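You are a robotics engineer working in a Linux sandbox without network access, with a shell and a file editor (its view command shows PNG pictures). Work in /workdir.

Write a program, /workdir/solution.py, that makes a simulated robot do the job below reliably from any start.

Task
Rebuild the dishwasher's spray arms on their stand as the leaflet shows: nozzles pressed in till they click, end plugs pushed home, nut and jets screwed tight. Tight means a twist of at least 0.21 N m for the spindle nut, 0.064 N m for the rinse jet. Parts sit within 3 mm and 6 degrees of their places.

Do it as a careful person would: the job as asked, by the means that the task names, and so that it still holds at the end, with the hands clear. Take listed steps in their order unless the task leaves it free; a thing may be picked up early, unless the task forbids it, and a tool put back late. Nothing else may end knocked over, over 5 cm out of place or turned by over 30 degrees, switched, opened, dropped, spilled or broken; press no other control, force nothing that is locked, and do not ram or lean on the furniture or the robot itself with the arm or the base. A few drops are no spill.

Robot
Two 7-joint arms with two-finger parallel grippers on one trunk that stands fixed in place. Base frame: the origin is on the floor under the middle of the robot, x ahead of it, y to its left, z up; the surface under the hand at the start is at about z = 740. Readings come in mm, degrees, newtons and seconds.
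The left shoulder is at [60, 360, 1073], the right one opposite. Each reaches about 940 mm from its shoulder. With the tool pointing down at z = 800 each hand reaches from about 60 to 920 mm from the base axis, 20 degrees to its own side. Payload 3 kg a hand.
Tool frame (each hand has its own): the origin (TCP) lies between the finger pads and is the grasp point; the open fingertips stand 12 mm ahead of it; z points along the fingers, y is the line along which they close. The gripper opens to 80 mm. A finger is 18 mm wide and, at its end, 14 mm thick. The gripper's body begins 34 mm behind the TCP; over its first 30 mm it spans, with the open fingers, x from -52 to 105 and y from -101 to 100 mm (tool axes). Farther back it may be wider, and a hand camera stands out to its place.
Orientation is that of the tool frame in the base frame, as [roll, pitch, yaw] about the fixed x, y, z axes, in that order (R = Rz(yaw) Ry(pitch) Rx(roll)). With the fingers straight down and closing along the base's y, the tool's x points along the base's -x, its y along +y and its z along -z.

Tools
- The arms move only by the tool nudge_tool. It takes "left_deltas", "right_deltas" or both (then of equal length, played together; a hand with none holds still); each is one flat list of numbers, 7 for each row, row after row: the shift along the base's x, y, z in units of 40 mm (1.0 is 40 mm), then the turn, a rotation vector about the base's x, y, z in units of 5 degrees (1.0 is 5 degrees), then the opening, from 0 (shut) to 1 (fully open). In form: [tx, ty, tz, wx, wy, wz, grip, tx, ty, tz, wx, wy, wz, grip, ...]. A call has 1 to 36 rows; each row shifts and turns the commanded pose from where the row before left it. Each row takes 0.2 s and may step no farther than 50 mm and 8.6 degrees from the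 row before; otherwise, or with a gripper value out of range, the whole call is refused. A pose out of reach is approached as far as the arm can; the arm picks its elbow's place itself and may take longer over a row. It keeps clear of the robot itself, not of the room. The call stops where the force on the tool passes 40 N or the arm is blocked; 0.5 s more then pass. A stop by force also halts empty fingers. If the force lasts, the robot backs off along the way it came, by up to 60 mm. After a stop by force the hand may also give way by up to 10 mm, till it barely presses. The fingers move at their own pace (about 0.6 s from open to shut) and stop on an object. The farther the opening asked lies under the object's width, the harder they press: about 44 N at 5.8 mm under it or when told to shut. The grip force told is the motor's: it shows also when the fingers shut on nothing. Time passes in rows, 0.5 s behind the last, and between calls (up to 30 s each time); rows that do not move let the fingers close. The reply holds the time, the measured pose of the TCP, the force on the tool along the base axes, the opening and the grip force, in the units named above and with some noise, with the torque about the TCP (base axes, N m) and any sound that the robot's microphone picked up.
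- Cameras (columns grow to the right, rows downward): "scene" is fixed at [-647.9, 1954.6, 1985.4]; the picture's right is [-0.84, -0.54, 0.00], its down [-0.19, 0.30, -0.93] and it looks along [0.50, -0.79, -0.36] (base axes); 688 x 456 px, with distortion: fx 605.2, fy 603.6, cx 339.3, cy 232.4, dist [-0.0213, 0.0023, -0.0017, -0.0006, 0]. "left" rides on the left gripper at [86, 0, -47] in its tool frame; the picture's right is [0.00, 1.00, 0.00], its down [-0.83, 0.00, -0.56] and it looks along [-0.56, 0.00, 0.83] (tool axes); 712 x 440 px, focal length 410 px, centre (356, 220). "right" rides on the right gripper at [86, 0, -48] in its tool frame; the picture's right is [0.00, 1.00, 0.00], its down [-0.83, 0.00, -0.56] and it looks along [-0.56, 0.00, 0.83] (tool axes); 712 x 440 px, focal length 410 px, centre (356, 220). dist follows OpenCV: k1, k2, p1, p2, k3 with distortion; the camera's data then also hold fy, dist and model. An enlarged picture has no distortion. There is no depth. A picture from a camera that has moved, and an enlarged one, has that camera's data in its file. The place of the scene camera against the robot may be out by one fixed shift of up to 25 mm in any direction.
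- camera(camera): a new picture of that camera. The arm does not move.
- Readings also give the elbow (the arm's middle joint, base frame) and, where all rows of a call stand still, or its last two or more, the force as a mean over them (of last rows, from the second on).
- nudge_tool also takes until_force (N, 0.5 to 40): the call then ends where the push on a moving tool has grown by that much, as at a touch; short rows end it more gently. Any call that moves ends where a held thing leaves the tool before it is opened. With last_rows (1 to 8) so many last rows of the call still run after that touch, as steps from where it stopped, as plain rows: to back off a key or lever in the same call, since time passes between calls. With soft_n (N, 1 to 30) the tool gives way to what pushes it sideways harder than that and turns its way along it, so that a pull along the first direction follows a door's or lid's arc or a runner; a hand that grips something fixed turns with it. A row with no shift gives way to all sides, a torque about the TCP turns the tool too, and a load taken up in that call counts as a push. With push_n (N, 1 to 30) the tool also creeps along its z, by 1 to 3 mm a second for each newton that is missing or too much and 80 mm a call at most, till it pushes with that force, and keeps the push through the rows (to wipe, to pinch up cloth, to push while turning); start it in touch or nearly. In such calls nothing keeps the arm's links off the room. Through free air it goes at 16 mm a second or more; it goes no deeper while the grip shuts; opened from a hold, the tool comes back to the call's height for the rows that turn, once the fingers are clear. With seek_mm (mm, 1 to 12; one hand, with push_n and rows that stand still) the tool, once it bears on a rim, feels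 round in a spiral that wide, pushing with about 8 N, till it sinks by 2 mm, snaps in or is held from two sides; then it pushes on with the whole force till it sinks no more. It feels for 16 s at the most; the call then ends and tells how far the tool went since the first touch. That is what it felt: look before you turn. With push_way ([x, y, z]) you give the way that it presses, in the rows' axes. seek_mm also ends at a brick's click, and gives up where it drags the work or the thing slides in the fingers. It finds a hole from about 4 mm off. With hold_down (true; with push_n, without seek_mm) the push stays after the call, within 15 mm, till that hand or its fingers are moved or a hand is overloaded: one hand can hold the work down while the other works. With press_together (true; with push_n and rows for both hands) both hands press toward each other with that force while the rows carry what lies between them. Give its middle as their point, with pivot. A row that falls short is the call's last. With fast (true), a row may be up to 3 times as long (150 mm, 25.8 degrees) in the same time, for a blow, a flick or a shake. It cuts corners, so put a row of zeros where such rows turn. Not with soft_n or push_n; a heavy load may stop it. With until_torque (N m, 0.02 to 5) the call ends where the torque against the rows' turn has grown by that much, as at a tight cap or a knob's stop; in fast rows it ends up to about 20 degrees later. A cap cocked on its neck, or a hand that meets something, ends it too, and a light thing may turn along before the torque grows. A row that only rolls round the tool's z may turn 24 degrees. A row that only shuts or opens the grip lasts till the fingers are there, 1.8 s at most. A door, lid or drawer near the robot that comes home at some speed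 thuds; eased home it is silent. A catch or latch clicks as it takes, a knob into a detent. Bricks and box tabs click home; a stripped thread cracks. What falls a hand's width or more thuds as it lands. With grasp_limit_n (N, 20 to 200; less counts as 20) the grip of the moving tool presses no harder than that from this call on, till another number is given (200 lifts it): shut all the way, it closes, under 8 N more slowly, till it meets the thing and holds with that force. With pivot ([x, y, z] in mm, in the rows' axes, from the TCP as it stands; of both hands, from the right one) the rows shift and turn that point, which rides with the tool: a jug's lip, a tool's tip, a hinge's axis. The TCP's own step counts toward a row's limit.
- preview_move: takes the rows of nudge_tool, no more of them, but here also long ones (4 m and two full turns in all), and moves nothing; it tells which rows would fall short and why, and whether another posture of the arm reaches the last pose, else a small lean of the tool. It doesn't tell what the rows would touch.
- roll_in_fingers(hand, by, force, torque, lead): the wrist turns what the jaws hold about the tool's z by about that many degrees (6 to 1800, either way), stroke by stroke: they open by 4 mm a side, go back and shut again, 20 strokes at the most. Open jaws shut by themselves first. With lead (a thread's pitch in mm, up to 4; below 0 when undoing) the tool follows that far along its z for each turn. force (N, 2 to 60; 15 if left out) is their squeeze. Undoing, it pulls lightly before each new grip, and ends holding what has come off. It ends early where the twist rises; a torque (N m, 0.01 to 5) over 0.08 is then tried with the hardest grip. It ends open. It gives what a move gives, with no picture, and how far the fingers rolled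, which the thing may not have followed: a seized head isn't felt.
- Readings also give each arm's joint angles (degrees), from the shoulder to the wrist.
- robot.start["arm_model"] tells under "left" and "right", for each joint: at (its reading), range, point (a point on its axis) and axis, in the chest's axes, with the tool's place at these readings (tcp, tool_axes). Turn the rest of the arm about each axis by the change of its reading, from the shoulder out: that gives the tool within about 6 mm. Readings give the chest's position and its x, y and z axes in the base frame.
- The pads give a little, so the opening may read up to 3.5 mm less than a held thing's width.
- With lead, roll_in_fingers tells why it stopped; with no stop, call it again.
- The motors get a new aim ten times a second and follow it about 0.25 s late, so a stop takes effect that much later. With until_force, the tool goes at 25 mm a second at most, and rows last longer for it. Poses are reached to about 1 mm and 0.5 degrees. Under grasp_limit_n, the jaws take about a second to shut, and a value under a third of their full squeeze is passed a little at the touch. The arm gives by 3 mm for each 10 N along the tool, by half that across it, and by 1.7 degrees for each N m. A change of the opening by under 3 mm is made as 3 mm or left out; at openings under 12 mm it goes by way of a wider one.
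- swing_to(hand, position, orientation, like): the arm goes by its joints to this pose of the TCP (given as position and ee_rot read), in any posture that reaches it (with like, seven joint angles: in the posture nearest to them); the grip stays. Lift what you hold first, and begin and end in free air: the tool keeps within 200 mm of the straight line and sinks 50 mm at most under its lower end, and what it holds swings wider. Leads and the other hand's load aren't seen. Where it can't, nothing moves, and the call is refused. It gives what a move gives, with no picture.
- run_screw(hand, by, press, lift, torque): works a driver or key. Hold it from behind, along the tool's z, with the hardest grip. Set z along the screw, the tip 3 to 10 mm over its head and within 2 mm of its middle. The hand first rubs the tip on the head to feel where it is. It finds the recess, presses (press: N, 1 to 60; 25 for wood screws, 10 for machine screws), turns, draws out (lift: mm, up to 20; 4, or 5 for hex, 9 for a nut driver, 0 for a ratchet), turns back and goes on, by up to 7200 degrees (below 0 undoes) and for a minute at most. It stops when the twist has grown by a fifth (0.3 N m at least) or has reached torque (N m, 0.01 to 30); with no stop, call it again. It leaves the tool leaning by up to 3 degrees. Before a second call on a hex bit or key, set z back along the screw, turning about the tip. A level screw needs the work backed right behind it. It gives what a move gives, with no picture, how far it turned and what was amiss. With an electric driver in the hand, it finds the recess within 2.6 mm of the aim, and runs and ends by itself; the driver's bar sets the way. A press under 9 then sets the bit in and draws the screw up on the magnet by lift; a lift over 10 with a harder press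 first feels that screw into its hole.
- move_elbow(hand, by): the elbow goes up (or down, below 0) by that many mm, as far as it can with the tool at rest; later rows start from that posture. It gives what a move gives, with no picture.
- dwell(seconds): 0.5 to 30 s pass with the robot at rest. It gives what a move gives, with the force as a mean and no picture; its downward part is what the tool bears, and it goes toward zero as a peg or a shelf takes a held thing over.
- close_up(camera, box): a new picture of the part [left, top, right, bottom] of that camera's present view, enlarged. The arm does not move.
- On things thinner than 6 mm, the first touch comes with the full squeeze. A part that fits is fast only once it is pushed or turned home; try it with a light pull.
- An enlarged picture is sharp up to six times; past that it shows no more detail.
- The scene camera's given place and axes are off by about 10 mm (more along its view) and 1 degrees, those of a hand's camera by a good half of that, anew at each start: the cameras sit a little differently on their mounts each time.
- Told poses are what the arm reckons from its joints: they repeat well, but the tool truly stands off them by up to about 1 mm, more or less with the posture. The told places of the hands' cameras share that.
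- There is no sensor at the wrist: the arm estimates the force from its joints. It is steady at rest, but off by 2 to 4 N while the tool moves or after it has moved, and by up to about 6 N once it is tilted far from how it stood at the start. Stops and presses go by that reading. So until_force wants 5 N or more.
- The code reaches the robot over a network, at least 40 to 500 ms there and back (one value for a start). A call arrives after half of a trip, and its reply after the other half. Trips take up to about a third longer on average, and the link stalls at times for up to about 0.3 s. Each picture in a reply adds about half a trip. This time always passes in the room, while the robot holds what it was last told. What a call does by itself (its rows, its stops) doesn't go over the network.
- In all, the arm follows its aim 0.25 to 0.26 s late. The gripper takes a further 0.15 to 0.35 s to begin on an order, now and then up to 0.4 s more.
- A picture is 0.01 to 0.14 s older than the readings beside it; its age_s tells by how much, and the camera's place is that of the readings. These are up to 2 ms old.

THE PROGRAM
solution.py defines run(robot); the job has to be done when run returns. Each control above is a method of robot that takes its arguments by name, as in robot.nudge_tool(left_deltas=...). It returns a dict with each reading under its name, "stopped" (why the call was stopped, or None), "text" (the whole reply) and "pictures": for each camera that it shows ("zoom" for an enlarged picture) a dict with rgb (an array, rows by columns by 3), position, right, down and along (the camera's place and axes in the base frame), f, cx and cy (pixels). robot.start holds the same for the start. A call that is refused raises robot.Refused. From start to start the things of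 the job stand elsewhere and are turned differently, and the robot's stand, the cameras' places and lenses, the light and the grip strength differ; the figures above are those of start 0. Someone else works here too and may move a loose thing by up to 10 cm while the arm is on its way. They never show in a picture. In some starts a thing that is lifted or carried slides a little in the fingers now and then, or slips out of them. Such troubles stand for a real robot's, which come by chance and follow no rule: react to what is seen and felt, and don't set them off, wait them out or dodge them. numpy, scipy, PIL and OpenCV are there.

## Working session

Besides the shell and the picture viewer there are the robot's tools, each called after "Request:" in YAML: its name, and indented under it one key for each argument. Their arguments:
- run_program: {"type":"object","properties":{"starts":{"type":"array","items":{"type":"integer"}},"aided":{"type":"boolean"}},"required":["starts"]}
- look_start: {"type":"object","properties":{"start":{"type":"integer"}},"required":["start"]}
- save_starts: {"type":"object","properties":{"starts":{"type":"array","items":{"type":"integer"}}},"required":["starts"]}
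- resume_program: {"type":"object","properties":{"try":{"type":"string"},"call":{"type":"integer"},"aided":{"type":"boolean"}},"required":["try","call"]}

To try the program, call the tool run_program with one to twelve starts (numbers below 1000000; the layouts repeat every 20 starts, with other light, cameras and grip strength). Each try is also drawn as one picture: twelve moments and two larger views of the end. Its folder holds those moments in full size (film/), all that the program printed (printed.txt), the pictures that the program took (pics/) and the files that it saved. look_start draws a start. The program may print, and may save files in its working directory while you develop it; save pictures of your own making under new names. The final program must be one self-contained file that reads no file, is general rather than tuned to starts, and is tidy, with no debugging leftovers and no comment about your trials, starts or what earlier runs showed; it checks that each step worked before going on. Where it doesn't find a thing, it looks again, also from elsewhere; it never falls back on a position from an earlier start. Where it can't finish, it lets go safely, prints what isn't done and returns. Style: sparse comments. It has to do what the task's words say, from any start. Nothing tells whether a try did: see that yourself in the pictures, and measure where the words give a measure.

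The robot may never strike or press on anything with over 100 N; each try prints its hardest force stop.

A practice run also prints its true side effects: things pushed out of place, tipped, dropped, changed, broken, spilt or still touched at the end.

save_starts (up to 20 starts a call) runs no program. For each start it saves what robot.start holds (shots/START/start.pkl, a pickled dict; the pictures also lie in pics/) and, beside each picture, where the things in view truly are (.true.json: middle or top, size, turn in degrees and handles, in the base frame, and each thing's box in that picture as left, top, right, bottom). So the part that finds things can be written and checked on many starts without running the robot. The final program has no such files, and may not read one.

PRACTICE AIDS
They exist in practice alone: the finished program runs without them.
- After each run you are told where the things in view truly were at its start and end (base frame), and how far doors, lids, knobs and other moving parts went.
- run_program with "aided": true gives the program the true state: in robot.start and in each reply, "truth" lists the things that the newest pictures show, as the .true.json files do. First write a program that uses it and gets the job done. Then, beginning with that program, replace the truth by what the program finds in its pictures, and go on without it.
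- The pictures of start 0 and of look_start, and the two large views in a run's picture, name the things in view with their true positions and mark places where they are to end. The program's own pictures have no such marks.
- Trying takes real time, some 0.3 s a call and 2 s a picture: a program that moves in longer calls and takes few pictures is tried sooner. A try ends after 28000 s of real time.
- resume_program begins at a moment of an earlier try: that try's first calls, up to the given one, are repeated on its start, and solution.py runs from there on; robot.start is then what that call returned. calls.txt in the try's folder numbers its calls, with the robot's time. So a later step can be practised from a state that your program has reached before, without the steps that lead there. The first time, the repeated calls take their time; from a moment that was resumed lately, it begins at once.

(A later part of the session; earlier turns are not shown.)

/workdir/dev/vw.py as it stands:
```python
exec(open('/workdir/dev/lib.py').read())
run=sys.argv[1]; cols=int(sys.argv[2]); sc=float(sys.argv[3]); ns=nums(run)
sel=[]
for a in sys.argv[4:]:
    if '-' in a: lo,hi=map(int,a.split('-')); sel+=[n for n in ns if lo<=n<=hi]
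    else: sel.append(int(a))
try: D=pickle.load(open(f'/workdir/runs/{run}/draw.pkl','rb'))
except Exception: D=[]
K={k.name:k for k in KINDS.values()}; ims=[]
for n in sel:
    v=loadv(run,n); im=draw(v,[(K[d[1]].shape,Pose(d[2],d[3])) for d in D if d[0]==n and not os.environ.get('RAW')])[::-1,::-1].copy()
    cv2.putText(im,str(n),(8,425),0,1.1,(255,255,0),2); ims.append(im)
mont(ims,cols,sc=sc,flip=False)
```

```bash
cd /workdir; for s in 14 17 8 3 19 15; do echo "=== $s"; W=200 dev/lg 026_start$s | grep -n "plug\|advance\|over \|TROUBLE" | awk '/plan end plug/{on=1} /plan square/{on=0} on' | grep -v "sight\|hyp" | cut -c1-210 | head -60; done
```

```text
=== 14
286:[316 543s] plan end plug left 5.1 RELAY [768.36 275.88 760.02] [-96. -15.] [775.   380.   767.93] [-90.  45.] [-2.19  0.   15.16] 36 7.0
294:[325 571s] grip end plug 35.2 36 [-0.43 -0.21 -0.35 -0.1   0.01  0.08]
298:[326 571s] load 326 end plug [ 0.81 -0.09 -0.72 -0.06  2.04  0.04] 0.69 35.2
301:[333 586s] plan end plug left 0.6 final [775.   380.   769.13] [-90.  -0.] [604.17 181.61 783.07] [-77.  -0.] [-5.85  0.    2.  ] 36 7.0
308:[342 598s] grip end plug 35.2 36 [0.1  0.1  0.09 0.1  0.1  0.19]
312:[343 598s] load 343 end plug [-0.02 -0.03 -0.42  0.   -0.   -0.  ] 0.64 35.2
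317:[348 606s] load 348 end plug [-1.54 -0.18  0.79 -0.    0.   -0.  ] 0.62 35.2
328:[355 620s] load 355 end plug [-0.02 -0.02  0.02 -0.   -0.    0.  ] 0.71 35.2
339:[362 632s] load 362 end plug [-0.02 -0.    0.   -0.   -0.    0.  ] 0.7 35.2
346:[365 636s] TROUBLE the end plug did not go on
349:[373 658s] plan end plug left 0.5 final [775.26 372.   768.48] [-90.  -0.] [604.03 180.23 783.05] [-78.  -0.] [-5.85  0.    4.5 ] 36 7.0
356:[382 669s] grip end plug 35.2 36 [-0.28  0.24  0.19  0.   -0.    0.09]
360:[383 669s] load 383 end plug [ 0.   -0.14 -0.06  0.   -0.    0.  ] 0.67 35.2
365:[388 676s] load 388 end plug [-0.03  0.   -0.    0.   -0.   -0.  ] 0.66 35.2
376:[395 688s] load 395 end plug [-0.03 -0.    0.   -0.    0.   -0.  ] 0.66 35.2
387:[402 701s] load 402 end plug [-0.03  0.01  0.02 -0.    0.    0.  ] 0.66 35.2
394:[405 705s] TROUBLE the end plug did not go on
397:[413 726s] plan end plug left 0.6 final [774.85 372.45 768.2 ] [-90.   0.] [603.96 180.14 783.05] [-78.  -0.] [7.15 0.   2.  ] 36 7.0
404:[422 736s] grip end plug 35.2 36 [-0.11 -0.25 -0.39  0.   -0.3   0.1 ]
408:[423 736s] load 423 end plug [-0.   -0.14 -0.19  0.   -0.    0.  ] 0.59 35.2
413:[428 744s] load 428 end plug [-0.05 -0.03 -0.15  0.   -0.   -0.  ] 0.66 35.2
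424:[435 756s] load 435 end plug [-0.02  0.03 -0.    0.    0.    0.  ] 0.67 35.2
435:[442 768s] load 442 end plug [-0.03 -0.02  0.01  0.    0.    0.  ] 0.65 35.2
442:[445 772s] TROUBLE the end plug did not go on
445:[453 794s] plan end plug left 0.6 final [774.16 372.5  768.85] [-90.   0.] [604.22 180.04 783.05] [-78.  -0.] [-5.85  0.    2.  ] 36 7.0
452:[465 809s] grip end plug 35.2 36 [-0.2   0.27  0.23  0.   -0.2   0.17]
456:[466 809s] load 466 end plug [ 0.   -0.19  0.06  0.   -0.    0.  ] 0.61 35.2
461:[471 817s] load 471 end plug [-0.06  0.02 -0.03  0.   -0.    0.  ] 0.65 35.2
472:[478 829s] load 478 end plug [-0.06 -0.01  0.02 -0.   -0.    0.  ] 0.65 35.2
483:[485 842s] load 485 end plug [-0.05 -0.01  0.06 -0.    0.   -0.  ] 0.65 35.2
490:[488 846s] TROUBLE the end plug did not go on
493:[496 867s] plan end plug left 0.6 final [774.2  372.29 768.28] [-90.   0.] [604.35 180.54 783.05] [-78.  -0.] [-7.15  0.    2.  ] 36 7.0
500:[506 879s] grip end plug 35.2 36 [-0.   -0.4   0.01  0.   -0.   -0.28]
504:[507 879s] load 507 end plug [-0.02 -0.05 -0.12  0.   -0.   -0.  ] 0.67 35.2
509:[512 887s] load 512 end plug [-0.04  0.01 -0.01  0.    0.    0.  ] 0.68 35.2
520:[519 899s] load 519 end plug [-0.04 -0.01  0.01  0.   -0.    0.  ] 0.68 35.2
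531:[526 911s] load 526 end plug [-0.04 -0.02  0.02  0.    0.   -0.  ] 0.66 35.2
535:[530 916s] over [ 0.1   0.26  0.11  0.14 -0.17 -0.04] [0.1 1.5 2.1]
537:[531 920s] advance 1 6 False 1.0 [0.5 1.4 2.2] False
539:[532 922s] advance -8 11 True -0.9 [-0.5  2.9  1.6] False
541:[537 926s] inspect 537 end plug [-0.    1.1  -0.3  -0.18 -0.24 -1.63] 1.1 0.53 0.94
542:[537 926s] TRUTH [('spray arm stand', [638.0, 28.0, 793.0], -78.0, 0), ('steel wash arm', [638.0, 26.0, 788.0], -77.0, 0), ('arm end plug', [699.0, 283.0, 775.0], 149.0, 90), ('arm end plug', [606.0, 
543:[537 926s] plan end plug left 5.3 RELAY [700.12 280.79 759.95] [-95. -15.] [770.   355.   767.93] [90. 45.] [-2.52  0.   16.42] 36 7.0
549:[548 950s] grip end plug 35.2 36 [-0.13  0.15 -0.12  0.19 -0.11 -0.09]
553:[549 950s] load 549 end plug [ 0.01 -0.04 -0.24  0.   -0.   -0.  ] 0.75 35.2
556:[556 969s] plan end plug left 1.7 final [770.   355.   769.14] [-90.  -7.] [ 673.41 -128.91  783.  ] [-77.  -8.] [-6.45 -0.    2.81] 36 7.0
563:[567 988s] grip end plug 35.2 36 [ 0.15 -0.1   0.27  0.09  0.2   0.13]
567:[568 988s] load 568 end plug [ 0.02 -0.04  0.18 -0.    0.   -0.  ] 0.64 35.2
572:[573 997s] load 573 end plug [-0.04  0.08  0.05  0.   -0.    0.  ] 0.65 35.2
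576:[580 1006s] over [-0.19  0.18  0.1  -0.01 -0.41  0.08] [0.3 0.6 1.3]
578:[581 1010s] advance 1 6 False 0.5 [0.9 1.2 0.3] False
580:[582 1012s] advance -8 11 False -4.3 [ 2.7 -5.9  0.8] False
582:[587 1016s] inspect 587 end plug [-0.15  0.67 -0.2  -0.09  0.08  0.57] -0.7 0.72 0.8
583:[587 1016s] TRUTH [('spray arm stand', [638.0, 28.0, 793.0], -78.0, 0), ('steel wash arm', [637.0, 30.0, 788.0], -78.0, 0), ('arm end plug', [668.0, -111.0, 783.0], -78.0, 177), ('arm end plug', [605.
624:[634 1086s] over [ 0.14  0.13  0.22 -0.04  0.2  -0.06] [-1.9 -0.1  0.6]
626:[635 1089s] advance 49 7 False 48.7 [-1.9 -0.6  0.3] False
628:[636 1090s] advance 14 7 True 41.8 [-0.7 -0.3  0.3] False
631:[639 1100s] advance -5 7 True 0.2 [-1.9  0.2  1. ] False
655:[670 1141s] over [ 0.14 -0.01  0.21 -0.08 -0.12 -0.21] [-0.7  0.6 -2.3]
657:[671 1144s] advance 29 7 False 28.5 [-1.3  0.9 -1.8] False
=== 17
400:[438 894s] plan end plug left 5.1 RELAY [612.79 251.98 759.99] [85. 23.] [595.   340.   767.91] [-120.  -37.] [-3.73  0.   16.01] 36 7.0
407:[451 939s] grip end plug 35.2 36 [-0.02  0.42 -0.24 -0.25 -0.34 -0.02]
411:[452 939s] load 452 end plug [ 0.   -0.2   0.01 -0.   -0.    0.  ] 0.71 35.2
414:[459 958s] plan end plug left 0.7 final [595.   340.   769.12] [-120.    0.] [435.44  -7.13 783.06] [159.  -0.] [-5.85 -0.    2.  ] 36 7.0
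420:[464 964s] plan end plug left 0.9 final [600.24 346.77 772.24] [-116.  -13.] [435.44  -7.13 783.06] [159.  -0.] [-4.55 -0.    2.  ] 36 7.0
427:[479 988s] grip end plug 35.2 36 [-0.23  0.14  0.33 -0.35 -0.26  0.14]
431:[480 988s] load 480 end plug [-0.02 -0.26 -0.11 -0.    0.   -0.  ] 0.67 35.2
446:[485 998s] load 485 end plug [-0.22  0.09 -1.35 -0.   -0.   -0.  ] 0.53 35.2
455:[492 1020s] load 492 end plug [-0.   -0.01 -0.09  0.    0.   -0.  ] 0.64 35.2
466:[502 1061s] load 502 end plug [-0.01  0.   -0.09  0.   -0.   -0.  ] 0.64 35.2
473:[507 1075s] TROUBLE the end plug did not go on
476:[515 1111s] plan end plug left 0.8 final [599.22 346.77 773.29] [-116.  -13.] [435.43  -9.18 783.02] [159.  -0.] [-3.25 -0.    2.  ] 36 7.0
482:[520 1115s] plan end plug left 0.7 final [600.11 348.54 770.04] [-116.   -0.] [435.43  -9.18 783.02] [159.  -0.] [-4.55 -0.    2.  ] 36 7.0
488:[525 1120s] plan end plug left 0.8 final [599.11 348.08 773.25] [-116.  -13.] [435.43  -9.18 783.02] [159.  -0.] [-3.25 -0.    2.  ] 36 7.0
495:[537 1139s] grip end plug 35.2 36 [ 0.42  0.41  0.5  -0.44 -0.21 -0.29]
499:[538 1139s] load 538 end plug [-0.01 -0.23 -0.13 -0.    0.   -0.  ] 0.55 35.2
504:[543 1149s] load 543 end plug [ 0.01 -0.   -0.05 -0.    0.   -0.  ] 0.57 35.2
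513:[550 1170s] load 550 end plug [-0.01  0.01 -0.08 -0.   -0.   -0.  ] 0.59 35.2
524:[560 1210s] load 560 end plug [-0.02  0.   -0.06 -0.   -0.   -0.  ] 0.61 35.2
531:[565 1225s] TROUBLE the end plug did not go on
534:[573 1261s] plan end plug left 0.8 final [598.55 347.04 773.  ] [-117.  -13.] [435.46  -9.13 783.02] [159.  -0.] [-3.25 -0.    2.  ] 36 7.0
541:[585 1279s] grip end plug 35.2 36 [ 0.05 -0.58  0.66 -0.   -0.22  0.11]
555:[586 1279s] load 586 end plug [  1.92  -0.04   9.02   0.05 -19.74  -0.06] 0.5 35.2
570:[591 1290s] load 591 end plug [ -2.4   -0.3  -10.59   0.08  13.84  -0.17] 0.56 35.2
574:[598 1301s] over [-0.25  0.   -0.57  0.02  0.09  0.01] [ 1.2 -2.6  2.6]
576:[599 1305s] advance 1 6 True 5.9 [0.2 0.6 0.7] False
579:[602 1318s] advance 1 6 False -0.2 [-5.2 -1.  -1.1] False
581:[603 1321s] advance -8 11 False -5.9 [-11.7   4.   -0.8] False
583:[608 1326s] inspect 608 end plug [-4.17  1.7   0.01 -0.06 -0.01 -0.05] 4.5 0.4 0.53
586:[612 1334s] inspect 612 end plug [ 1.29 -1.3   0.13 -0.03 -0.28  0.4 ] -1.7 0.39 0.83
589:[616 1340s] inspect 616 end plug [-2.31  0.92 -0.11 -0.07  0.21  0.19] 2.5 0.37 0.84
592:[620 1348s] inspect 620 end plug [-0.75  0.47 -0.19 -0.01  0.61 -0.57] 0.9 0.63 0.65
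593:[620 1348s] TRUTH [('spray arm stand', [589.0, -66.0, 793.0], -22.0, 0), ('steel wash arm', [591.0, -66.0, 788.0], -21.0, 0), ('arm end plug', [455.0, -14.0, 782.0], 158.0, 176), ('arm end plug', [682
594:[620 1348s] plan end plug left 64.1 RELAY [679.23 242.06 759.99] [-96. -30.] [640.   220.   768.07] [-90.  30.] [-5.52  0.   16.57] 36 7.0
601:[626 1371s] found end plug [682.2 294.4 759.9] z[0. 0. 1.] yaw 81.4 0.79
602:[626 1371s] plan end plug left 64.6 RELAY [682.17 294.44 759.9 ] [-99. -15.] [570.   340.   768.11] [-0. 45.] [-2.52  0.   16.42] 36 7.0
609:[635 1400s] grip end plug 35.2 36 [-0.14  0.35  0.15 -0.18  0.13 -0.2 ]
623:[636 1400s] load 636 end plug [ 0.23 -0.04 -0.59  0.03  2.75 -0.03] 0.6 35.2
626:[643 1418s] plan end plug left 66.6 RELAY [570.   340.   769.31] [-0. 52.] [580.   340.   760.32] [-120.  -38.] [-10.29   0.    16.31] 36 7.0
632:[648 1429s] TROUBLE found no way to take the end plug
633:[650 1440s] TROUBLE found no way to take the end plug
634:[651 1443s] TROUBLE found no way to take the end plug
635:[652 1446s] TROUBLE found no way to take the end plug
636:[653 1448s] TROUBLE found no way to take the end plug
650:<run_path>.Trouble: found no way to take the end plug
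652:[656 1457s] UNDONE ['end plug', 'square coupling', 'rinse arm', 'thrust ring', 'spindle nut', 'rinse jet', 'rinse jet']
=== 8
455:[466 1085s] plan end plug left 5.2 RELAY [703.78 359.62 759.9 ] [-89. -15.] [640.   335.   767.62] [-90.  45.] [-2.19  0.   15.16] 36 7.0
462:[477 1120s] grip end plug 35.0 36 [-0.36  0.05 -0.08  0.    0.19 -0.42]
476:[478 1120s] load 478 end plug [ 2.98  0.14  2.17 -0.02 28.18  0.02] 0.56 35.0
479:[485 1137s] plan end plug left 0.7 final [640.   335.   768.83] [-90.  -0.] [779.06 102.58 782.17] [-165.   -0.] [-5.85  0.    2.  ] 36 7.0
486:[495 1152s] grip end plug 35.0 36 [ 0.32  0.21 -0.05  0.1   0.3   0.03]
500:[496 1152s] load 496 end plug [12.48  0.05  7.66 -0.04 21.18  0.02] 0.56 35.0
515:[501 1163s] load 501 end plug [ 0.    0.19 -0.05 -0.    0.   -0.  ] 0.41 35.0
519:[503 1163s] TROUBLE the grasp on the end plug leaves no room at its place
522:[512 1191s] TROUBLE found no way to take the end plug
523:[513 1193s] plan end plug left 4.9 RELAY [771.97 360.49 759.91] [-94. -15.] [775.   350.   767.62] [-90.  45.] [-2.19  0.   15.16] 36 7.0
530:[524 1221s] grip end plug 35.0 36 [-0.55  0.03 -0.02  0.2   0.01  0.22]
534:[525 1221s] load 525 end plug [-0.05 -0.13 -0.23  0.    0.    0.  ] 0.67 35.0
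537:[532 1238s] plan end plug left 0.7 final [775.   350.   768.83] [-90.  -0.] [778.72 105.03 781.97] [-165.   -0.] [-5.85  0.    2.  ] 36 7.0
544:[547 1262s] grip end plug 35.3 36 [-0.34  0.15 -0.29  0.   -0.   -0.1 ]
548:[548 1262s] load 548 end plug [-0.05  0.   -0.32  0.   -0.   -0.  ] 0.59 35.3
553:[553 1274s] load 553 end plug [-0.03  0.   -0.16  0.   -0.    0.  ] 0.7 35.3
563:[560 1295s] load 560 end plug [ 0.   -0.   -0.02  0.   -0.   -0.  ] 0.71 35.3
573:[567 1316s] load 567 end plug [ 0.  0. -0.  0.  0.  0.] 0.73 35.3
580:[570 1325s] TROUBLE the end plug did not go on
583:[578 1349s] plan end plug left 0.7 final [776.11 347.82 769.64] [-89.  -0.] [471.35  24.32 783.35] [15.  0.] [-4.55  0.    2.  ] 36 7.0
590:[593 1372s] grip end plug 35.3 36 [-0.43  0.05 -0.27  0.   -0.    0.29]
594:[594 1372s] load 594 end plug [ 1.62  0.   -1.63 -0.01  0.73  0.01] 0.61 35.3
599:[599 1384s] load 599 end plug [-0.04 -0.   -0.03 -0.    0.   -0.  ] 0.77 35.3
603:[605 1394s] over [-0.04  0.03  0.09  0.1   0.05  0.05] [ 0.1  0.6 -0.6]
605:[606 1396s] advance 1 6 True 17.9 [-0.9 -1.1  0.5] False
608:[609 1417s] advance 1 6 True 17.7 [-0.5 -0.8 -0.1] False
611:[612 1438s] advance 1 6 True 17.5 [-0.2 -0.2 -0.4] False
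614:[615 1458s] advance 1 6 True 17.4 [-1.3 -0.7  1. ] False
620:[623 1475s] load 623 end plug [-0.02 -0.    0.1   0.    0.    0.  ] 0.82 35.3
630:[630 1489s] load 630 end plug [-0.04 -0.    0.02  0.    0.    0.  ] 0.78 35.3
634:[635 1498s] over [ 0.1  -0.24 -0.13  0.12 -0.04  0.21] [1.3 0.7 0.2]
636:[636 1499s] advance 1 6 True 18.9 [0.6 0.3 0.7] False
639:[639 1520s] advance 1 6 True 18.7 [-2.2 -1.   0.8] False
642:[642 1541s] advance 1 6 True 18.7 [-2.1 -1.  -0.4] False
645:[645 1562s] advance 1 6 True 18.5 [-1.4 -1.3 -0.3] False
647:[649 1572s] TROUBLE the end plug did not go on
650:[658 1599s] plan end plug left 0.7 final [777.71 349.52 771.43] [-90.   1.] [470.54  23.34 783.04] [15.  0.] [-3.25  0.    2.  ] 36 7.0
657:[672 1621s] grip end plug 35.3 36 [-0.35 -0.53  0.48  0.17 -0.2  -0.05]
671:[673 1621s] load 673 end plug [-0.7  -0.   -2.49  0.07 24.02 -0.04] 0.59 35.3
676:[678 1633s] load 678 end plug [ 0.03 -0.    0.17 -0.    0.    0.  ] 0.59 35.3
680:[680 1633s] TROUBLE the grasp on the end plug leaves no room at its place
683:[689 1662s] plan end plug left 1.2 final [779.88 349.69 773.22] [-91.  25.] [471.17  24.22 782.49] [15.  0.] [-3.25  0.    2.  ] 36 7.0
689:[694 1666s] plan end plug left 0.8 final [780.01 343.96 764.53] [-90.   7.] [471.17  24.22 782.49] [15.  8.] [-10.32   0.     3.32] 36 7.0
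696:[705 1685s] grip end plug 35.3 36 [-0.22  0.24  0.37  0.1  -0.1  -0.25]
710:[706 1685s] load 706 end plug [ 1.57  0.02 -3.45  0.02  4.01 -0.01] 0.49 35.3
715:[711 1697s] load 711 end plug [-0.06 -0.03 -0.01  0.   -0.   -0.  ] 0.74 35.3
725:[718 1710s] load 718 end plug [-0.05 -0.01  0.03  0.    0.   -0.  ] 0.74 35.3
735:[725 1723s] load 725 end plug [-0.06 -0.    0.03 -0.    0.    0.  ] 0.73 35.3
741:[728 1728s] TROUBLE the end plug did not go on
744:[736 1751s] plan end plug left 0.7 final [779.82 343.86 767.79] [-90.   4.] [472.56  25.29 782.82] [15.  0.] [-7.15  0.    2.  ] 36 7.0
751:[745 1765s] grip end plug 35.3 36 [-0.13  0.24 -0.28 -0.01  0.18 -0.16]
765:[746 1765s] load 746 end plug [ 2.53  0.1  -3.47  0.11 16.45 -0.06] 0.51 35.3
770:[751 1776s] load 751 end plug [-0.06  0.11  0.07 -0.    0.    0.  ] 0.68 35.3
774:[753 1776s] TROUBLE the grasp on the end plug leaves no room at its place
784:<run_path>.Trouble: the grasp on the end plug leaves no room at its place
789:[765 1816s] UNDONE ['end plug', 'end plug', 'square coupling', 'rinse arm', 'thrust ring', 'spindle nut', 'rinse jet', 'rinse jet']
=== 3
373:[379 664s] plan end plug left 5.6 RELAY [591.45 305.54 759.94] [-89. -15.] [645.     0.   747.79] [60. 45.] [-2.52  0.   16.42] 36 7.0
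380:[392 701s] grip end plug 35.3 36 [ 0.13  0.53 -0.15 -0.1  -0.   -0.16]
384:[393 701s] load 393 end plug [ 0.01  0.11  0.11  0.   -0.    0.  ] 0.59 35.3
387:[401 720s] plan end plug left 1.0 final [645.   0. 749.] [60. -0.] [509.86 233.21 783.05] [-99.  -0.] [-5.85  0.    2.  ] 36 7.0
393:[410 732s] grip end plug 35.5 36 [ 0.28 -0.12  0.04  0.14  0.04 -0.16]
397:[411 732s] load 411 end plug [-7.28 -0.02  4.36  0.   -0.    0.  ] 0.7 35.5
402:[416 743s] load 416 end plug [ 0.02  0.06  0.11 -0.    0.   -0.  ] 0.82 35.5
406:[423 750s] over [ 0.39  0.26  0.45  0.08 -0.11  0.17] [-0.1  0.1  1. ]
408:[424 754s] advance 1 6 True 9.2 [ 1.6  2.6 -0.6] False
411:[427 763s] advance 1 6 False 0.6 [-2.   1.4 -1.7] False
413:[428 765s] advance -8 11 False -7.1 [-1.7  4.9 -1.9] False
418:[434 771s] load 434 end plug [ 0.01 -0.01 -0.01 -0.   -0.   -0.  ] 0.83 35.5
422:[439 777s] over [ 0.09 -0.13 -0.26  0.11  0.09 -0.13] [ 0.3  0.6 -1.1]
424:[440 780s] advance 1 6 True 9.6 [0.7 3.  0.8] False
427:[443 787s] advance 1 6 False -0.1 [ 1.   2.1 -0.4] False
429:[444 789s] advance -8 11 False -6.2 [ 1.2  4.3 -0.7] False
434:[450 795s] load 450 end plug [ 0.01 -0.05 -0.01  0.    0.    0.  ] 0.81 35.5
438:[457 803s] over [-0.35  0.4  -0.15 -0.1   0.01  0.02] [-1.5  1.2 -0.1]
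440:[458 806s] advance 1 6 True 9.5 [-0.5  2.8  0.1] False
443:[461 814s] advance 1 6 False 0.4 [-1.5 -0.4  0.6] False
445:[462 816s] advance -8 11 False -6.4 [-2.1  3.6  0.6] False
446:[464 818s] TROUBLE the end plug did not go on
450:[474 845s] plan end plug left 1.1 final [652.6   12.12 744.33] [60.  7.] [508.39 232.97 782.72] [-98.   7.] [10.32  0.    3.32] 36 7.0
456:[489 862s] grip end plug 35.5 36 [ 0.37 -0.07  0.39  0.05  0.09 -0.3 ]
460:[490 862s] load 490 end plug [-0.09  0.32 -0.52 -0.   -0.    0.  ] 0.63 35.5
475:[495 873s] load 495 end plug [ 0.58  0.02 -2.34  0.04  5.64 -0.04] 0.71 35.5
486:[502 884s] load 502 end plug [-0.01  0.03 -0.04  0.    0.    0.  ] 0.85 35.5
490:[507 890s] over [-0.02 -0.07  0.09 -0.23  0.17 -0.02] [-0.5  0.7 -0.7]
492:[508 892s] advance 1 6 True 12.8 [-0.3  3.7 -1.2] False
495:[511 899s] advance 1 6 False 0.4 [ 0.6  2.1 -0.7] False
497:[512 902s] advance -8 11 False -2.3 [ 2.8 10.8  0.4] False
499:[517 905s] inspect 517 end plug [ 0.41  2.07 -0.12  0.53 -0.02  0.16] 2.1 0.46 0.94
500:[517 905s] TRUTH [('spray arm stand', [484.0, 77.0, 793.0], 81.0, 0), ('steel wash arm', [485.0, 76.0, 788.0], -99.0, 0), ('arm end plug', [506.0, 219.0, 782.0], 83.0, 177), ('arm end plug', [659.0, 3
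501:[517 905s] plan end plug left 5.1 RELAY [657.46 304.86 759.84] [-89. -15.] [645.     0.   747.79] [60. 45.] [-2.52  0.   16.42] 36 7.0
508:[529 927s] grip end plug 35.3 36 [ 1.13 -0.4   0.36  0.2   0.1   0.33]
512:[530 927s] load 530 end plug [-4.69  0.22  1.36  0.   -0.    0.  ] 0.62 35.3
515:[538 946s] plan end plug right 1.1 final [645.   0. 749.] [60. -0.] [461.02 -80.53 782.88] [81.  0.] [-5.85  0.    4.5 ] 36 7.0
521:[550 970s] grip end plug 35.5 36 [ 0.07 -0.09  0.27 -0.    0.   -0.17]
525:[551 970s] load 551 end plug [-2.82  0.05  0.86  0.   -0.   -0.  ] 0.69 35.5
530:[556 977s] load 556 end plug [0.02 0.02 0.08 0.   0.   0.  ] 0.84 35.5
534:[560 981s] over [-0.27  0.06 -0.11  0.2  -0.03 -0.18] [-1.4  0.4 -0.4]
536:[561 985s] advance 1 6 False 0.9 [-1.7 -2.5 -2. ] False
538:[562 987s] advance -8 11 False -6.3 [-0.2 -5.8 -2. ] False
543:[568 993s] load 568 end plug [ 0.01  0.03  0.04 -0.   -0.   -0.  ] 0.87 35.5
547:[575 1001s] over [ 0.01  0.18 -0.07 -0.36  0.26  0.05] [-1.5 -0.8  0.1]
549:[576 1004s] advance 1 6 False 1.2 [ 1.3 -1.3 -2.7] False
551:[577 1007s] advance -8 11 True -3.3 [-1.7 -1.2  0.3] False
553:[582 1011s] inspect 582 end plug [-0.18 -2.35  0.3  -0.54  0.05  0.26] 2.3 0.57 0.93
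554:[582 1011s] TRUTH [('spray arm stand', [484.0, 77.0, 793.0], 81.0, 0), ('steel wash arm', [484.0, 79.0, 788.0], -99.0, 0), ('arm end plug', [507.0, 223.0, 783.0], 82.0, 177), ('arm end plug', [462.0, 
555:[582 1011s] plan end plug right 0.7 final [458.91 -79.63 783.4 ] [81.  8.] [459.29 -77.31 783.4 ] [81.  8.] [-3.87  0.    2.47] 36 7.0
563:[592 1022s] grip end plug 35.5 36 [-0.2   0.16 -0.06  0.12  0.08 -0.13]
577:[593 1022s] load 593 end plug [ 6.12  0.   -2.06 -0.   -0.   -0.  ] 0.59 35.5
579:[594 1024s] advance 1 6 True 6.1 [-0.6 -4.1 -0.5] False
582:[597 1044s] advance 1 6 True 4.0 [-3.  -4.1 -2.6] False
584:[598 1045s] advance -8 11 True 3.9 [-2.2 -3.2 -2.5] False
587:[601 1064s] advance 1 6 False 1.7 [-5.2 -9.8 -2.6] False
589:[602 1067s] advance -8 11 False -7.6 [ -4.8 -13.5  -1. ] False
590:[602 1067s] TROUBLE the end plug did not go home
592:[607 1078s] plan end plug right 1.1 final [459.37 -69.75 790.92] [79.  9.] [459.13 -77.35 783.43] [81.  8.] [-3.87  0.    2.47] 36 7.0
599:[613 1087s] plan end plug right 0.7 final [458.93 -57.45 790.97] [78.  1.] [458.61 -65.05 783.48] [80.  0.] [-3.25  0.    4.5 ] 36 7.0
=== 19
500:[566 1179s] plan end plug right 5.8 RELAY [557.74 161.58 759.89] [ 91. -15.] [495.   135.   767.69] [-30.  45.] [-2.19  0.   15.16] 36 7.0
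507:[576 1224s] found end plug [557.9 161.1 759.9] z[0. 0. 1.] yaw 91.1 0.77
508:[576 1224s] plan end plug left 6.0 RELAY [557.91 161.08 759.94] [-89.  -7.] [390.   140.   767.51] [-90.  52.] [-1.1   0.   15.38] 36 7.0
515:[591 1258s] grip end plug 35.1 36 [ 0.13  0.42  0.68  0.    0.1  -0.06]
519:[592 1258s] load 592 end plug [ 0.77  0.06 -0.6   0.01  2.13 -0.01] 0.65 35.1
522:[599 1274s] plan end plug left 1.1 final [390.   140.   768.71] [-90.   7.] [639.2   -3.58 783.32] [-163.    8.] [6.45 0.   2.81] 36 7.0
529:[608 1287s] grip end plug 35.3 36 [-0.16 -0.37  0.22  0.2   0.09 -0.03]
543:[609 1287s] load 609 end plug [ 0.23  0.01  0.27  0.01 -6.59 -0.02] 0.57 35.3
558:[614 1297s] load 614 end plug [ 1.3   0.   -2.18 -0.    8.09  0.01] 0.54 35.3
562:[621 1306s] over [ 0.67 -0.3  -0.04  0.11 -0.18  0.  ] [-0.3  1.1  0.9]
564:[622 1310s] advance 1 6 False 1.0 [ 1.7 -0.5  0.8] False
566:[623 1312s] advance -8 11 True -0.0 [ 4.  -0.1  0.7] False
568:[628 1316s] inspect 628 end plug [ 0.35  0.36  0.23  0.09 -0.18  0.07] 0.4 0.55 0.89
569:[628 1316s] TRUTH [('spray arm stand', [487.0, -52.0, 793.0], 17.0, 0), ('steel wash arm', [485.0, -52.0, 788.0], 17.0, 0), ('arm end plug', [623.0, -9.0, 782.0], 17.0, 177), ('arm end plug', [626.0, 
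570:[628 1316s] plan end plug left 5.5 RELAY [626.11 161.82 759.85] [-89. -15.] [610.   135.   767.51] [30. 45.] [-2.19  0.   15.16] 36 7.0
577:[638 1341s] grip end plug 35.1 36 [-0.17  0.08 -0.17  0.1  -0.1   0.07]
581:[639 1341s] load 639 end plug [-0.04  0.11 -0.04  0.   -0.    0.  ] 0.58 35.1
584:[646 1358s] plan end plug left 0.7 final [610.   135.   768.71] [30. -0.] [335.42 -98.23 782.84] [17. -0.] [-5.85  0.    2.  ] 36 7.0
591:[661 1379s] grip end plug 35.3 36 [ 0.22 -0.5  -0.02 -0.09 -0.05 -0.4 ]
605:[662 1379s] load 662 end plug [ 3.75 -0.   -3.09  0.   -0.   -0.  ] 0.72 35.3
610:[667 1389s] load 667 end plug [ 0.03 -0.   -0.06  0.   -0.   -0.  ] 0.75 35.3
614:[669 1389s] TROUBLE the grasp on the end plug leaves no room at its place
617:[678 1412s] plan end plug left 0.7 final [611.97 135.77 771.75] [31. -0.] [334.34 -98.04 782.92] [16. -0.] [-3.25  0.    2.  ] 36 7.0
624:[689 1425s] grip end plug 35.3 36 [ 0.01 -0.21 -0.19  0.09  0.05  0.11]
628:[690 1425s] load 690 end plug [ 0.01  0.    0.04  0.   -0.    0.  ] 0.82 35.3
633:[695 1434s] load 695 end plug [ 0.03 -0.   -0.03 -0.   -0.    0.  ] 0.78 35.3
637:[702 1443s] over [-0.21  0.04  0.14 -0.31  0.53  0.26] [-1.1 -0.7 -1.1]
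639:[703 1445s] advance 1 6 True 15.1 [-3.7 -0.9 -0.4] False
642:[706 1465s] advance 1 6 True 15.0 [-2.4  0.2 -0.1] False
645:[709 1485s] advance 1 6 True 14.8 [-3.7 -2.3 -0.9] False
648:[712 1504s] advance 1 6 True 14.9 [-2.4 -1.6 -0.4] False
654:[720 1517s] load 720 end plug [ 0.05 -0.    0.07  0.   -0.    0.  ] 0.73 35.3
663:[727 1529s] load 727 end plug [ 0.03 -0.   -0.02 -0.   -0.    0.  ] 0.78 35.3
667:[731 1534s] over [ 0.08  0.28 -0.01  0.1   0.03 -0.25] [-1.   0.  -1.3]
669:[732 1536s] advance 1 6 True 18.7 [-3.  -0.8 -1.9] False
672:[735 1556s] advance 1 6 True 18.3 [-1.6 -1.7 -0.6] False
675:[738 1575s] advance 1 6 True 18.0 [-4.1 -0.8  0.9] False
678:[741 1595s] advance 1 6 True 18.0 [-1.1 -1.5  0.8] False
680:[745 1602s] TROUBLE the end plug did not go on
683:[754 1626s] plan end plug left 0.7 final [612.25 136.48 771.86] [30. -0.] [337.73 -96.56 783.49] [16. -0.] [-3.25  0.    2.  ] 36 7.0
690:[765 1639s] grip end plug 35.3 36 [ 0.23 -0.27 -0.08  0.09  0.05 -0.11]
694:[766 1639s] load 766 end plug [-0.04 -0.   -0.15  0.   -0.    0.  ] 0.81 35.3
699:[771 1647s] load 771 end plug [ 0.02 -0.   -0.04  0.    0.    0.  ] 0.81 35.3
703:[778 1656s] over [-0.33  0.3  -0.28 -0.12  0.07 -0.09] [-3.4 -1.8  0.8]
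705:[779 1658s] advance 1 6 True 19.1 [-1.4 -1.5  0.2] False
708:[782 1678s] advance 1 6 True 19.0 [-2.8 -2.6 -0.2] False
711:[785 1698s] advance 1 6 True 18.9 [-2.8 -0.3 -0.6] False
714:[788 1718s] advance 1 6 True 18.8 [-4.8 -0.9  0. ] False
720:[796 1730s] load 796 end plug [ 0.04 -0.    0.08 -0.   -0.   -0.  ] 0.81 35.3
724:[803 1739s] over [-0.1   0.31  0.18  0.03 -0.1  -0.26] [-1.1  1.7 -0.4]
726:[804 1740s] advance 1 6 True 18.9 [-1.4  1.  -0.7] False
729:[807 1760s] advance 1 6 True 18.8 [-2.5 -3.  -0.5] False
732:[810 1780s] advance 1 6 True 18.5 [-3.2 -1.9 -0.5] False
735:[813 1800s] advance 1 6 True 18.5 [-2.3 -1.6 -0.7] False
741:[821 1818s] load 821 end plug [ 0.05 -0.    0.07 -0.    0.    0.  ] 0.77 35.3
745:[827 1826s] over [-0.03 -0.15 -0.08  0.13 -0.06  0.12] [-0.8  1.5 -1.1]
747:[828 1827s] advance 1 6 True 18.9 [-2.9  1.4 -0.7] False
750:[831 1847s] advance 1 6 True 18.7 [-4.8 -2.4 -1.1] False
753:[834 1867s] advance 1 6 True 18.7 [-3.3 -0.9 -1.4] False
756:[837 1887s] advance 1 6 True 18.7 [-1.9 -1.8 -0.5] False
=== 15
392:[393 794s] plan end plug left 5.3 RELAY [711.1  255.84 759.99] [-86. -15.] [685.   365.   767.75] [-90.  45.] [-2.19  0.   15.16] 36 7.0
400:[403 824s] grip end plug 35.5 36 [-0.07 -0.03 -0.05  0.2   0.02  0.26]
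404:[404 824s] load 404 end plug [-0.05 -0.23 -0.12  0.   -0.    0.  ] 0.61 35.5
407:[411 840s] plan end plug left 0.8 final [685.   365.   768.96] [-90.  -0.] [396.07 -95.33 782.87] [11.  0.] [-5.85  0.    2.  ] 36 7.0
414:[420 855s] grip end plug 35.5 36 [ 0.2   0.22 -0.01  0.1  -0.    0.07]
418:[421 855s] load 421 end plug [-0.04 -0.   -0.29 -0.   -0.    0.  ] 0.58 35.5
423:[426 866s] load 426 end plug [ 2.96 -0.   -2.62  0.   -0.    0.  ] 0.72 35.5
427:[428 866s] TROUBLE the grasp on the end plug leaves no room at its place
430:[437 892s] plan end plug left 0.8 final [686.38 362.77 771.78] [-91.  -0.] [395.91 -94.25 782.9 ] [10.  0.] [-3.25  0.    2.  ] 36 7.0
437:[449 909s] grip end plug 35.5 36 [ 0.54 -0.38  0.63  0.    0.    0.49]
441:[450 909s] load 450 end plug [-0.02 -0.   -0.04 -0.   -0.    0.  ] 0.58 35.5
446:[455 919s] load 455 end plug [ 0.03 -0.   -0.06 -0.    0.    0.  ] 0.79 35.5
450:[462 930s] over [-0.94 -0.45  0.21  0.19 -0.47 -0.29] [-0.3 -1.  -0.3]
452:[463 932s] advance 1 6 True 18.8 [-0.9 -1.   0.4] False
455:[466 952s] advance 1 6 True 18.1 [-2.8 -1.7  0.7] False
458:[469 972s] advance 1 6 True 17.8 [-3.2 -1.3  0. ] False
461:[472 992s] advance 1 6 True 17.8 [-3.1 -2.4  2. ] False
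467:[480 1006s] load 480 end plug [ 0.04 -0.    0.07 -0.    0.    0.  ] 0.79 35.5
471:[487 1016s] over [-0.22  0.26  0.12  0.22 -0.06  0.12] [ 0.  -0.4  0.1]
473:[488 1018s] advance 1 6 True 19.0 [-1.6 -0.8  0.5] False
476:[491 1038s] advance 1 6 True 18.7 [-2.  -2.4  0.8] False
479:[494 1059s] advance 1 6 True 18.2 [-3.1 -2.3  1.7] False
482:[497 1079s] advance 1 6 True 18.3 [-4.5 -1.3  0.8] False
488:[505 1094s] load 505 end plug [ 0.01 -0.    0.06  0.   -0.    0.  ] 0.84 35.5
492:[512 1105s] over [ 0.05  0.55 -0.46 -0.22  0.06 -0.4 ] [-0.7 -1.7  1.7]
494:[513 1107s] advance 1 6 True 17.1 [-0.4 -0.9  3.2] False
497:[516 1128s] advance 1 6 True 1.3 [-1.9 -1.1  0.8] False
499:[517 1131s] advance -8 11 True 1.2 [-2.5 -0.6  0.8] False
501:[522 1136s] inspect 522 end plug [-0.33 -0.1  -0.1   0.26 -0.36 -0.72] 0.3 0.58 0.92
502:[522 1136s] TRUTH [('spray arm stand', [553.0, -62.0, 793.0], 11.0, 0), ('steel wash arm', [555.0, -62.0, 788.0], 11.0, 0), ('arm end plug', [644.0, 248.0, 775.0], 160.0, 90), ('arm end plug', [413.0,
503:[522 1136s] plan end plug left 5.5 RELAY [643.66 246.92 759.79] [-84. -15.] [645.   220.   767.73] [60. 45.] [-2.19  0.   15.16] 36 7.0
509:[534 1168s] grip end plug 35.5 36 [ 0.13  0.28 -0.14  0.18  0.21 -0.18]
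523:[535 1168s] load 535 end plug [-0.55 -0.33 -0.5   0.   -0.   -0.  ] 0.64 35.5
526:[542 1187s] plan end plug left 1.1 final [645.   220.   768.93] [60. 15.] [709.61 -31.05 783.  ] [-169.   15.] [-8.2   0.    4.02] 36 7.0
533:[557 1210s] grip end plug 35.5 36 [ 0.65 -0.39 -0.15 -0.13  0.18  0.03]
537:[558 1210s] load 558 end plug [-0.03  0.08  0.01  0.    0.   -0.  ] 0.67 35.5
542:[564 1225s] load 564 end plug [-0.01 -0.03 -0.14  0.    0.    0.  ] 0.68 35.5
546:[571 1236s] over [ 0.19  0.04  0.8   0.06 -0.3   0.13] [ 1.2 -1.8  1.4]
548:[572 1240s] advance 1 6 False 1.4 [ 1.1 -1.1  1.2] False
550:[573 1242s] advance -8 11 False -4.6 [ 9.2 -1.6 -1.1] False
552:[578 1247s] inspect 578 end plug [-1.82 -0.33  0.17 -0.07  0.06 -1.05] -1.9 0.28 0.91
555:[582 1255s] inspect 582 end plug [ 0.36  0.45 -0.13 -0.07 -0.16  1.45] 0.4 0.52 0.92
556:[582 1255s] TRUTH [('spray arm stand', [553.0, -62.0, 793.0], 11.0, 0), ('steel wash arm', [551.0, -63.0, 788.0], 11.0, 0), ('arm end plug', [693.0, -35.0, 783.0], 11.0, 177), ('arm end plug', [409.0,
627:[670 1399s] over [-0.48 -0.45  0.38 -0.1  -0.02  0.12] [-0.4  0.7  0.2]
629:[671 1402s] advance 49 7 False 48.3 [-0.2 -0.5  0.4] False
631:[672 1405s] advance 14 7 False 13.5 [-0.6 -0.1  0.8] False
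633:[673 1409s] advance -5 7 True -0.2 [-0.1  0.4  1.3] False
657:[701 1452s] over [ 0.34  0.08 -0.05  0.2   0.04 -0.26] [ 0.1  1.  -0.8]
659:[702 1455s] advance 29 7 False 29.3 [-0.4  1.   0.1] False
661:[703 1457s] advance 14 7 False 13.9 [ 0.5  0.1 -0.5] False
663:[704 1459s] advance -5 7 True 8.9 [0.2 0.7 1.6] False
666:[707 1466s] advance -5 7 True -0.9 [ 0.5 -0.4  1.2] False
669:[711 1471s] TRUTH [('spray arm stand', [553.0, -62.0, 793.0], 11.0, 0), ('steel wash arm', [554.0, -62.0, 788.0], 11.0, 0), ('steel rinse arm', [553.0, -63.0, 820.0], 11.0, 0), ('arm end plug', [698.0
689:[732 1502s] over [ 0.01 -0.18  0.08 -0.02  0.1   0.06] [-0.2  0.6  1.1]
691:[733 1505s] advance 13 7 False 13.6 [-0.8  0.8  0.8] False
693:[734 1508s] advance -5 7 True 0.3 [-0.8  0.9  1.4] False
725:[762 1551s] over [ 0.03  0.15 -0.25 -0.12  0.08 -0.06] [ 0.1  0.2 -0.7]
727:[763 1553s] advance -3 6 True 8.7 [-1.3  0.8  1.1] False
767:[799 1749s] over [-0.21  0.11  0.48 -0.15 -0.13  0.37] [-1.1 -0.7 -0.3]
769:[800 1751s] advance -3 6 True 2.4 [-0.7  0.3  0.5] False
```

```bash
cd /workdir; W=200 dev/lg 026_start14 333 | head -42; python3 dev/vw.py 026_start14 3 0.75 340-357
```

```text
[333 586s] plan end plug left 0.6 final [775.   380.   769.13] [-90.  -0.] [604.17 181.61 783.07] [-77.  -0.] [-5.85  0.    2.  ] 36 7.0
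[334 586s]   . preview_move {'left_deltas': 17} every row is in reach
[335 586s]   . preview_move {'left_deltas': 18} every row is in reach
[337 591s] sight 337 board [-0.32  0.2  -0.    0.    0.    0.01] 0.85
[337 591s] sight 337 end plug [ 0.46 -6.29 -0.03  0.    0.   -0.41] 0.7
[338 591s] sight 338 end plug [ 0.05 -0.   -0.14  0.    0.    0.02] 0.61
[340 596s]   . nudge_tool {'left_deltas': 6, 'until_force': 9} [775.7, 371.9, 775.2] [-180.0, -0.1, 89.8] F[0.5, 0.4, 1.6] T[-0.04, 0.11, 0.02] w50.0 g0.0 q[-10, 53, 12, 83, -14, 45, -84]
[342 598s] grip end plug 35.2 36 [0.1  0.1  0.09 0.1  0.1  0.19]
[343 598s]    hyp [-0.02 -0.03 -0.42  0.   -0.   -0.  ] 0.64
[343 598s]    hyp [-0.97 -0.06  0.03  0.   -0.   -0.  ] 0.67
[343 598s]    hyp [-1.09 -0.04  0.83  0.04 -4.9  -0.02] 0.76
[343 598s] load 343 end plug [-0.02 -0.03 -0.42  0.   -0.   -0.  ] 0.64 35.2
[346 604s] sight 346 stand [-0.05 -0.4   0.01  0.   -0.   -0.12] 0.81
[348 606s]    hyp [-0.06  0.01 -0.11 -0.    0.   -0.  ] 0.59
[348 606s]    hyp [-1.54 -0.18  0.79 -0.    0.   -0.  ] 0.72
[348 606s]    hyp [-1.38 -0.01  0.82  0.05 -1.09 -0.03] 0.71
[348 606s] load 348 end plug [-1.54 -0.18  0.79 -0.    0.   -0.  ] 0.62 35.2
[349 606s] sight 349 stand [-0.26  0.12 -0.    0.   -0.   -0.02] 0.86
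[349 606s] sight 349 wash arm [-1.   -0.42  0.    0.    0.   -0.27] 0.0
[351 611s] sight 351 end plug [ 0.18 -1.9   0.    0.    0.    0.2 ] 0.81
[351 611s] sight 351 thrust ring [ 0.18 -1.77 -0.    0.    0.    0.  ] 0.84
[351 611s] sight 351 spindle nut [-0.57 -2.62 -0.    0.    0.    0.  ] 0.81
[351 611s] found stand [638.2  26.8 740. ] z[0. 0. 1.] yaw 102.3 0.75
[353 618s] sight 353 stand [0.73 0.79 0.   0.   0.   0.1 ] 0.81
[355 620s]    hyp [-0.02 -0.02  0.02 -0.   -0.    0.  ] 0.71
[355 620s]    hyp [-0.16 -0.03  0.12 -0.   -0.    0.  ] 0.72
[355 620s]    hyp [-0.23 -0.04  0.23  0.03 -0.54 -0.04] 0.72
[355 620s] load 355 end plug [-0.02 -0.02  0.02 -0.   -0.    0.  ] 0.71 35.2
[356 620s] sight 356 stand [-0.28  0.3   0.    0.    0.   -0.02] 0.86
[356 620s] sight 356 wash arm [-0.92 -0.36 -0.    0.    0.   -0.27] 0.0
[358 624s] sight 358 end plug [-0.24  0.02  0.    0.    0.   -0.39] 0.82
[358 624s] sight 358 thrust ring [-0.1  -0.03 -0.    0.    0.    0.  ] 0.84
[358 624s] sight 358 spindle nut [ 0.02 -0.34 -0.01  0.    0.    0.  ] 0.8
[358 624s] found stand [638.1  26.8 740. ] z[0. 0. 1.] yaw 102.3 0.75
[360 630s] sight 360 stand [0.58 0.98 0.02 0.   0.   0.11] 0.84
[362 632s]    hyp [-0.02 -0.    0.   -0.   -0.    0.  ] 0.7
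[362 632s]    hyp [-0.18 -0.01  0.11 -0.   -0.    0.  ] 0.71
[362 632s]    hyp [-0.24 -0.02  0.19  0.02 -0.29 -0.03] 0.72
[362 632s] load 362 end plug [-0.02 -0.    0.   -0.   -0.    0.  ] 0.7 35.2
[363 632s] sight 363 stand [-0.14  0.42  0.    0.    0.   -0.05] 0.85
[363 632s] sight 363 wash arm [ 0.52 -0.07 -0.   -0.   -0.    0.34] 0.0
[365 636s] sight 365 end plug [0.23 0.03 0.   0.   0.   0.19] 0.82
```

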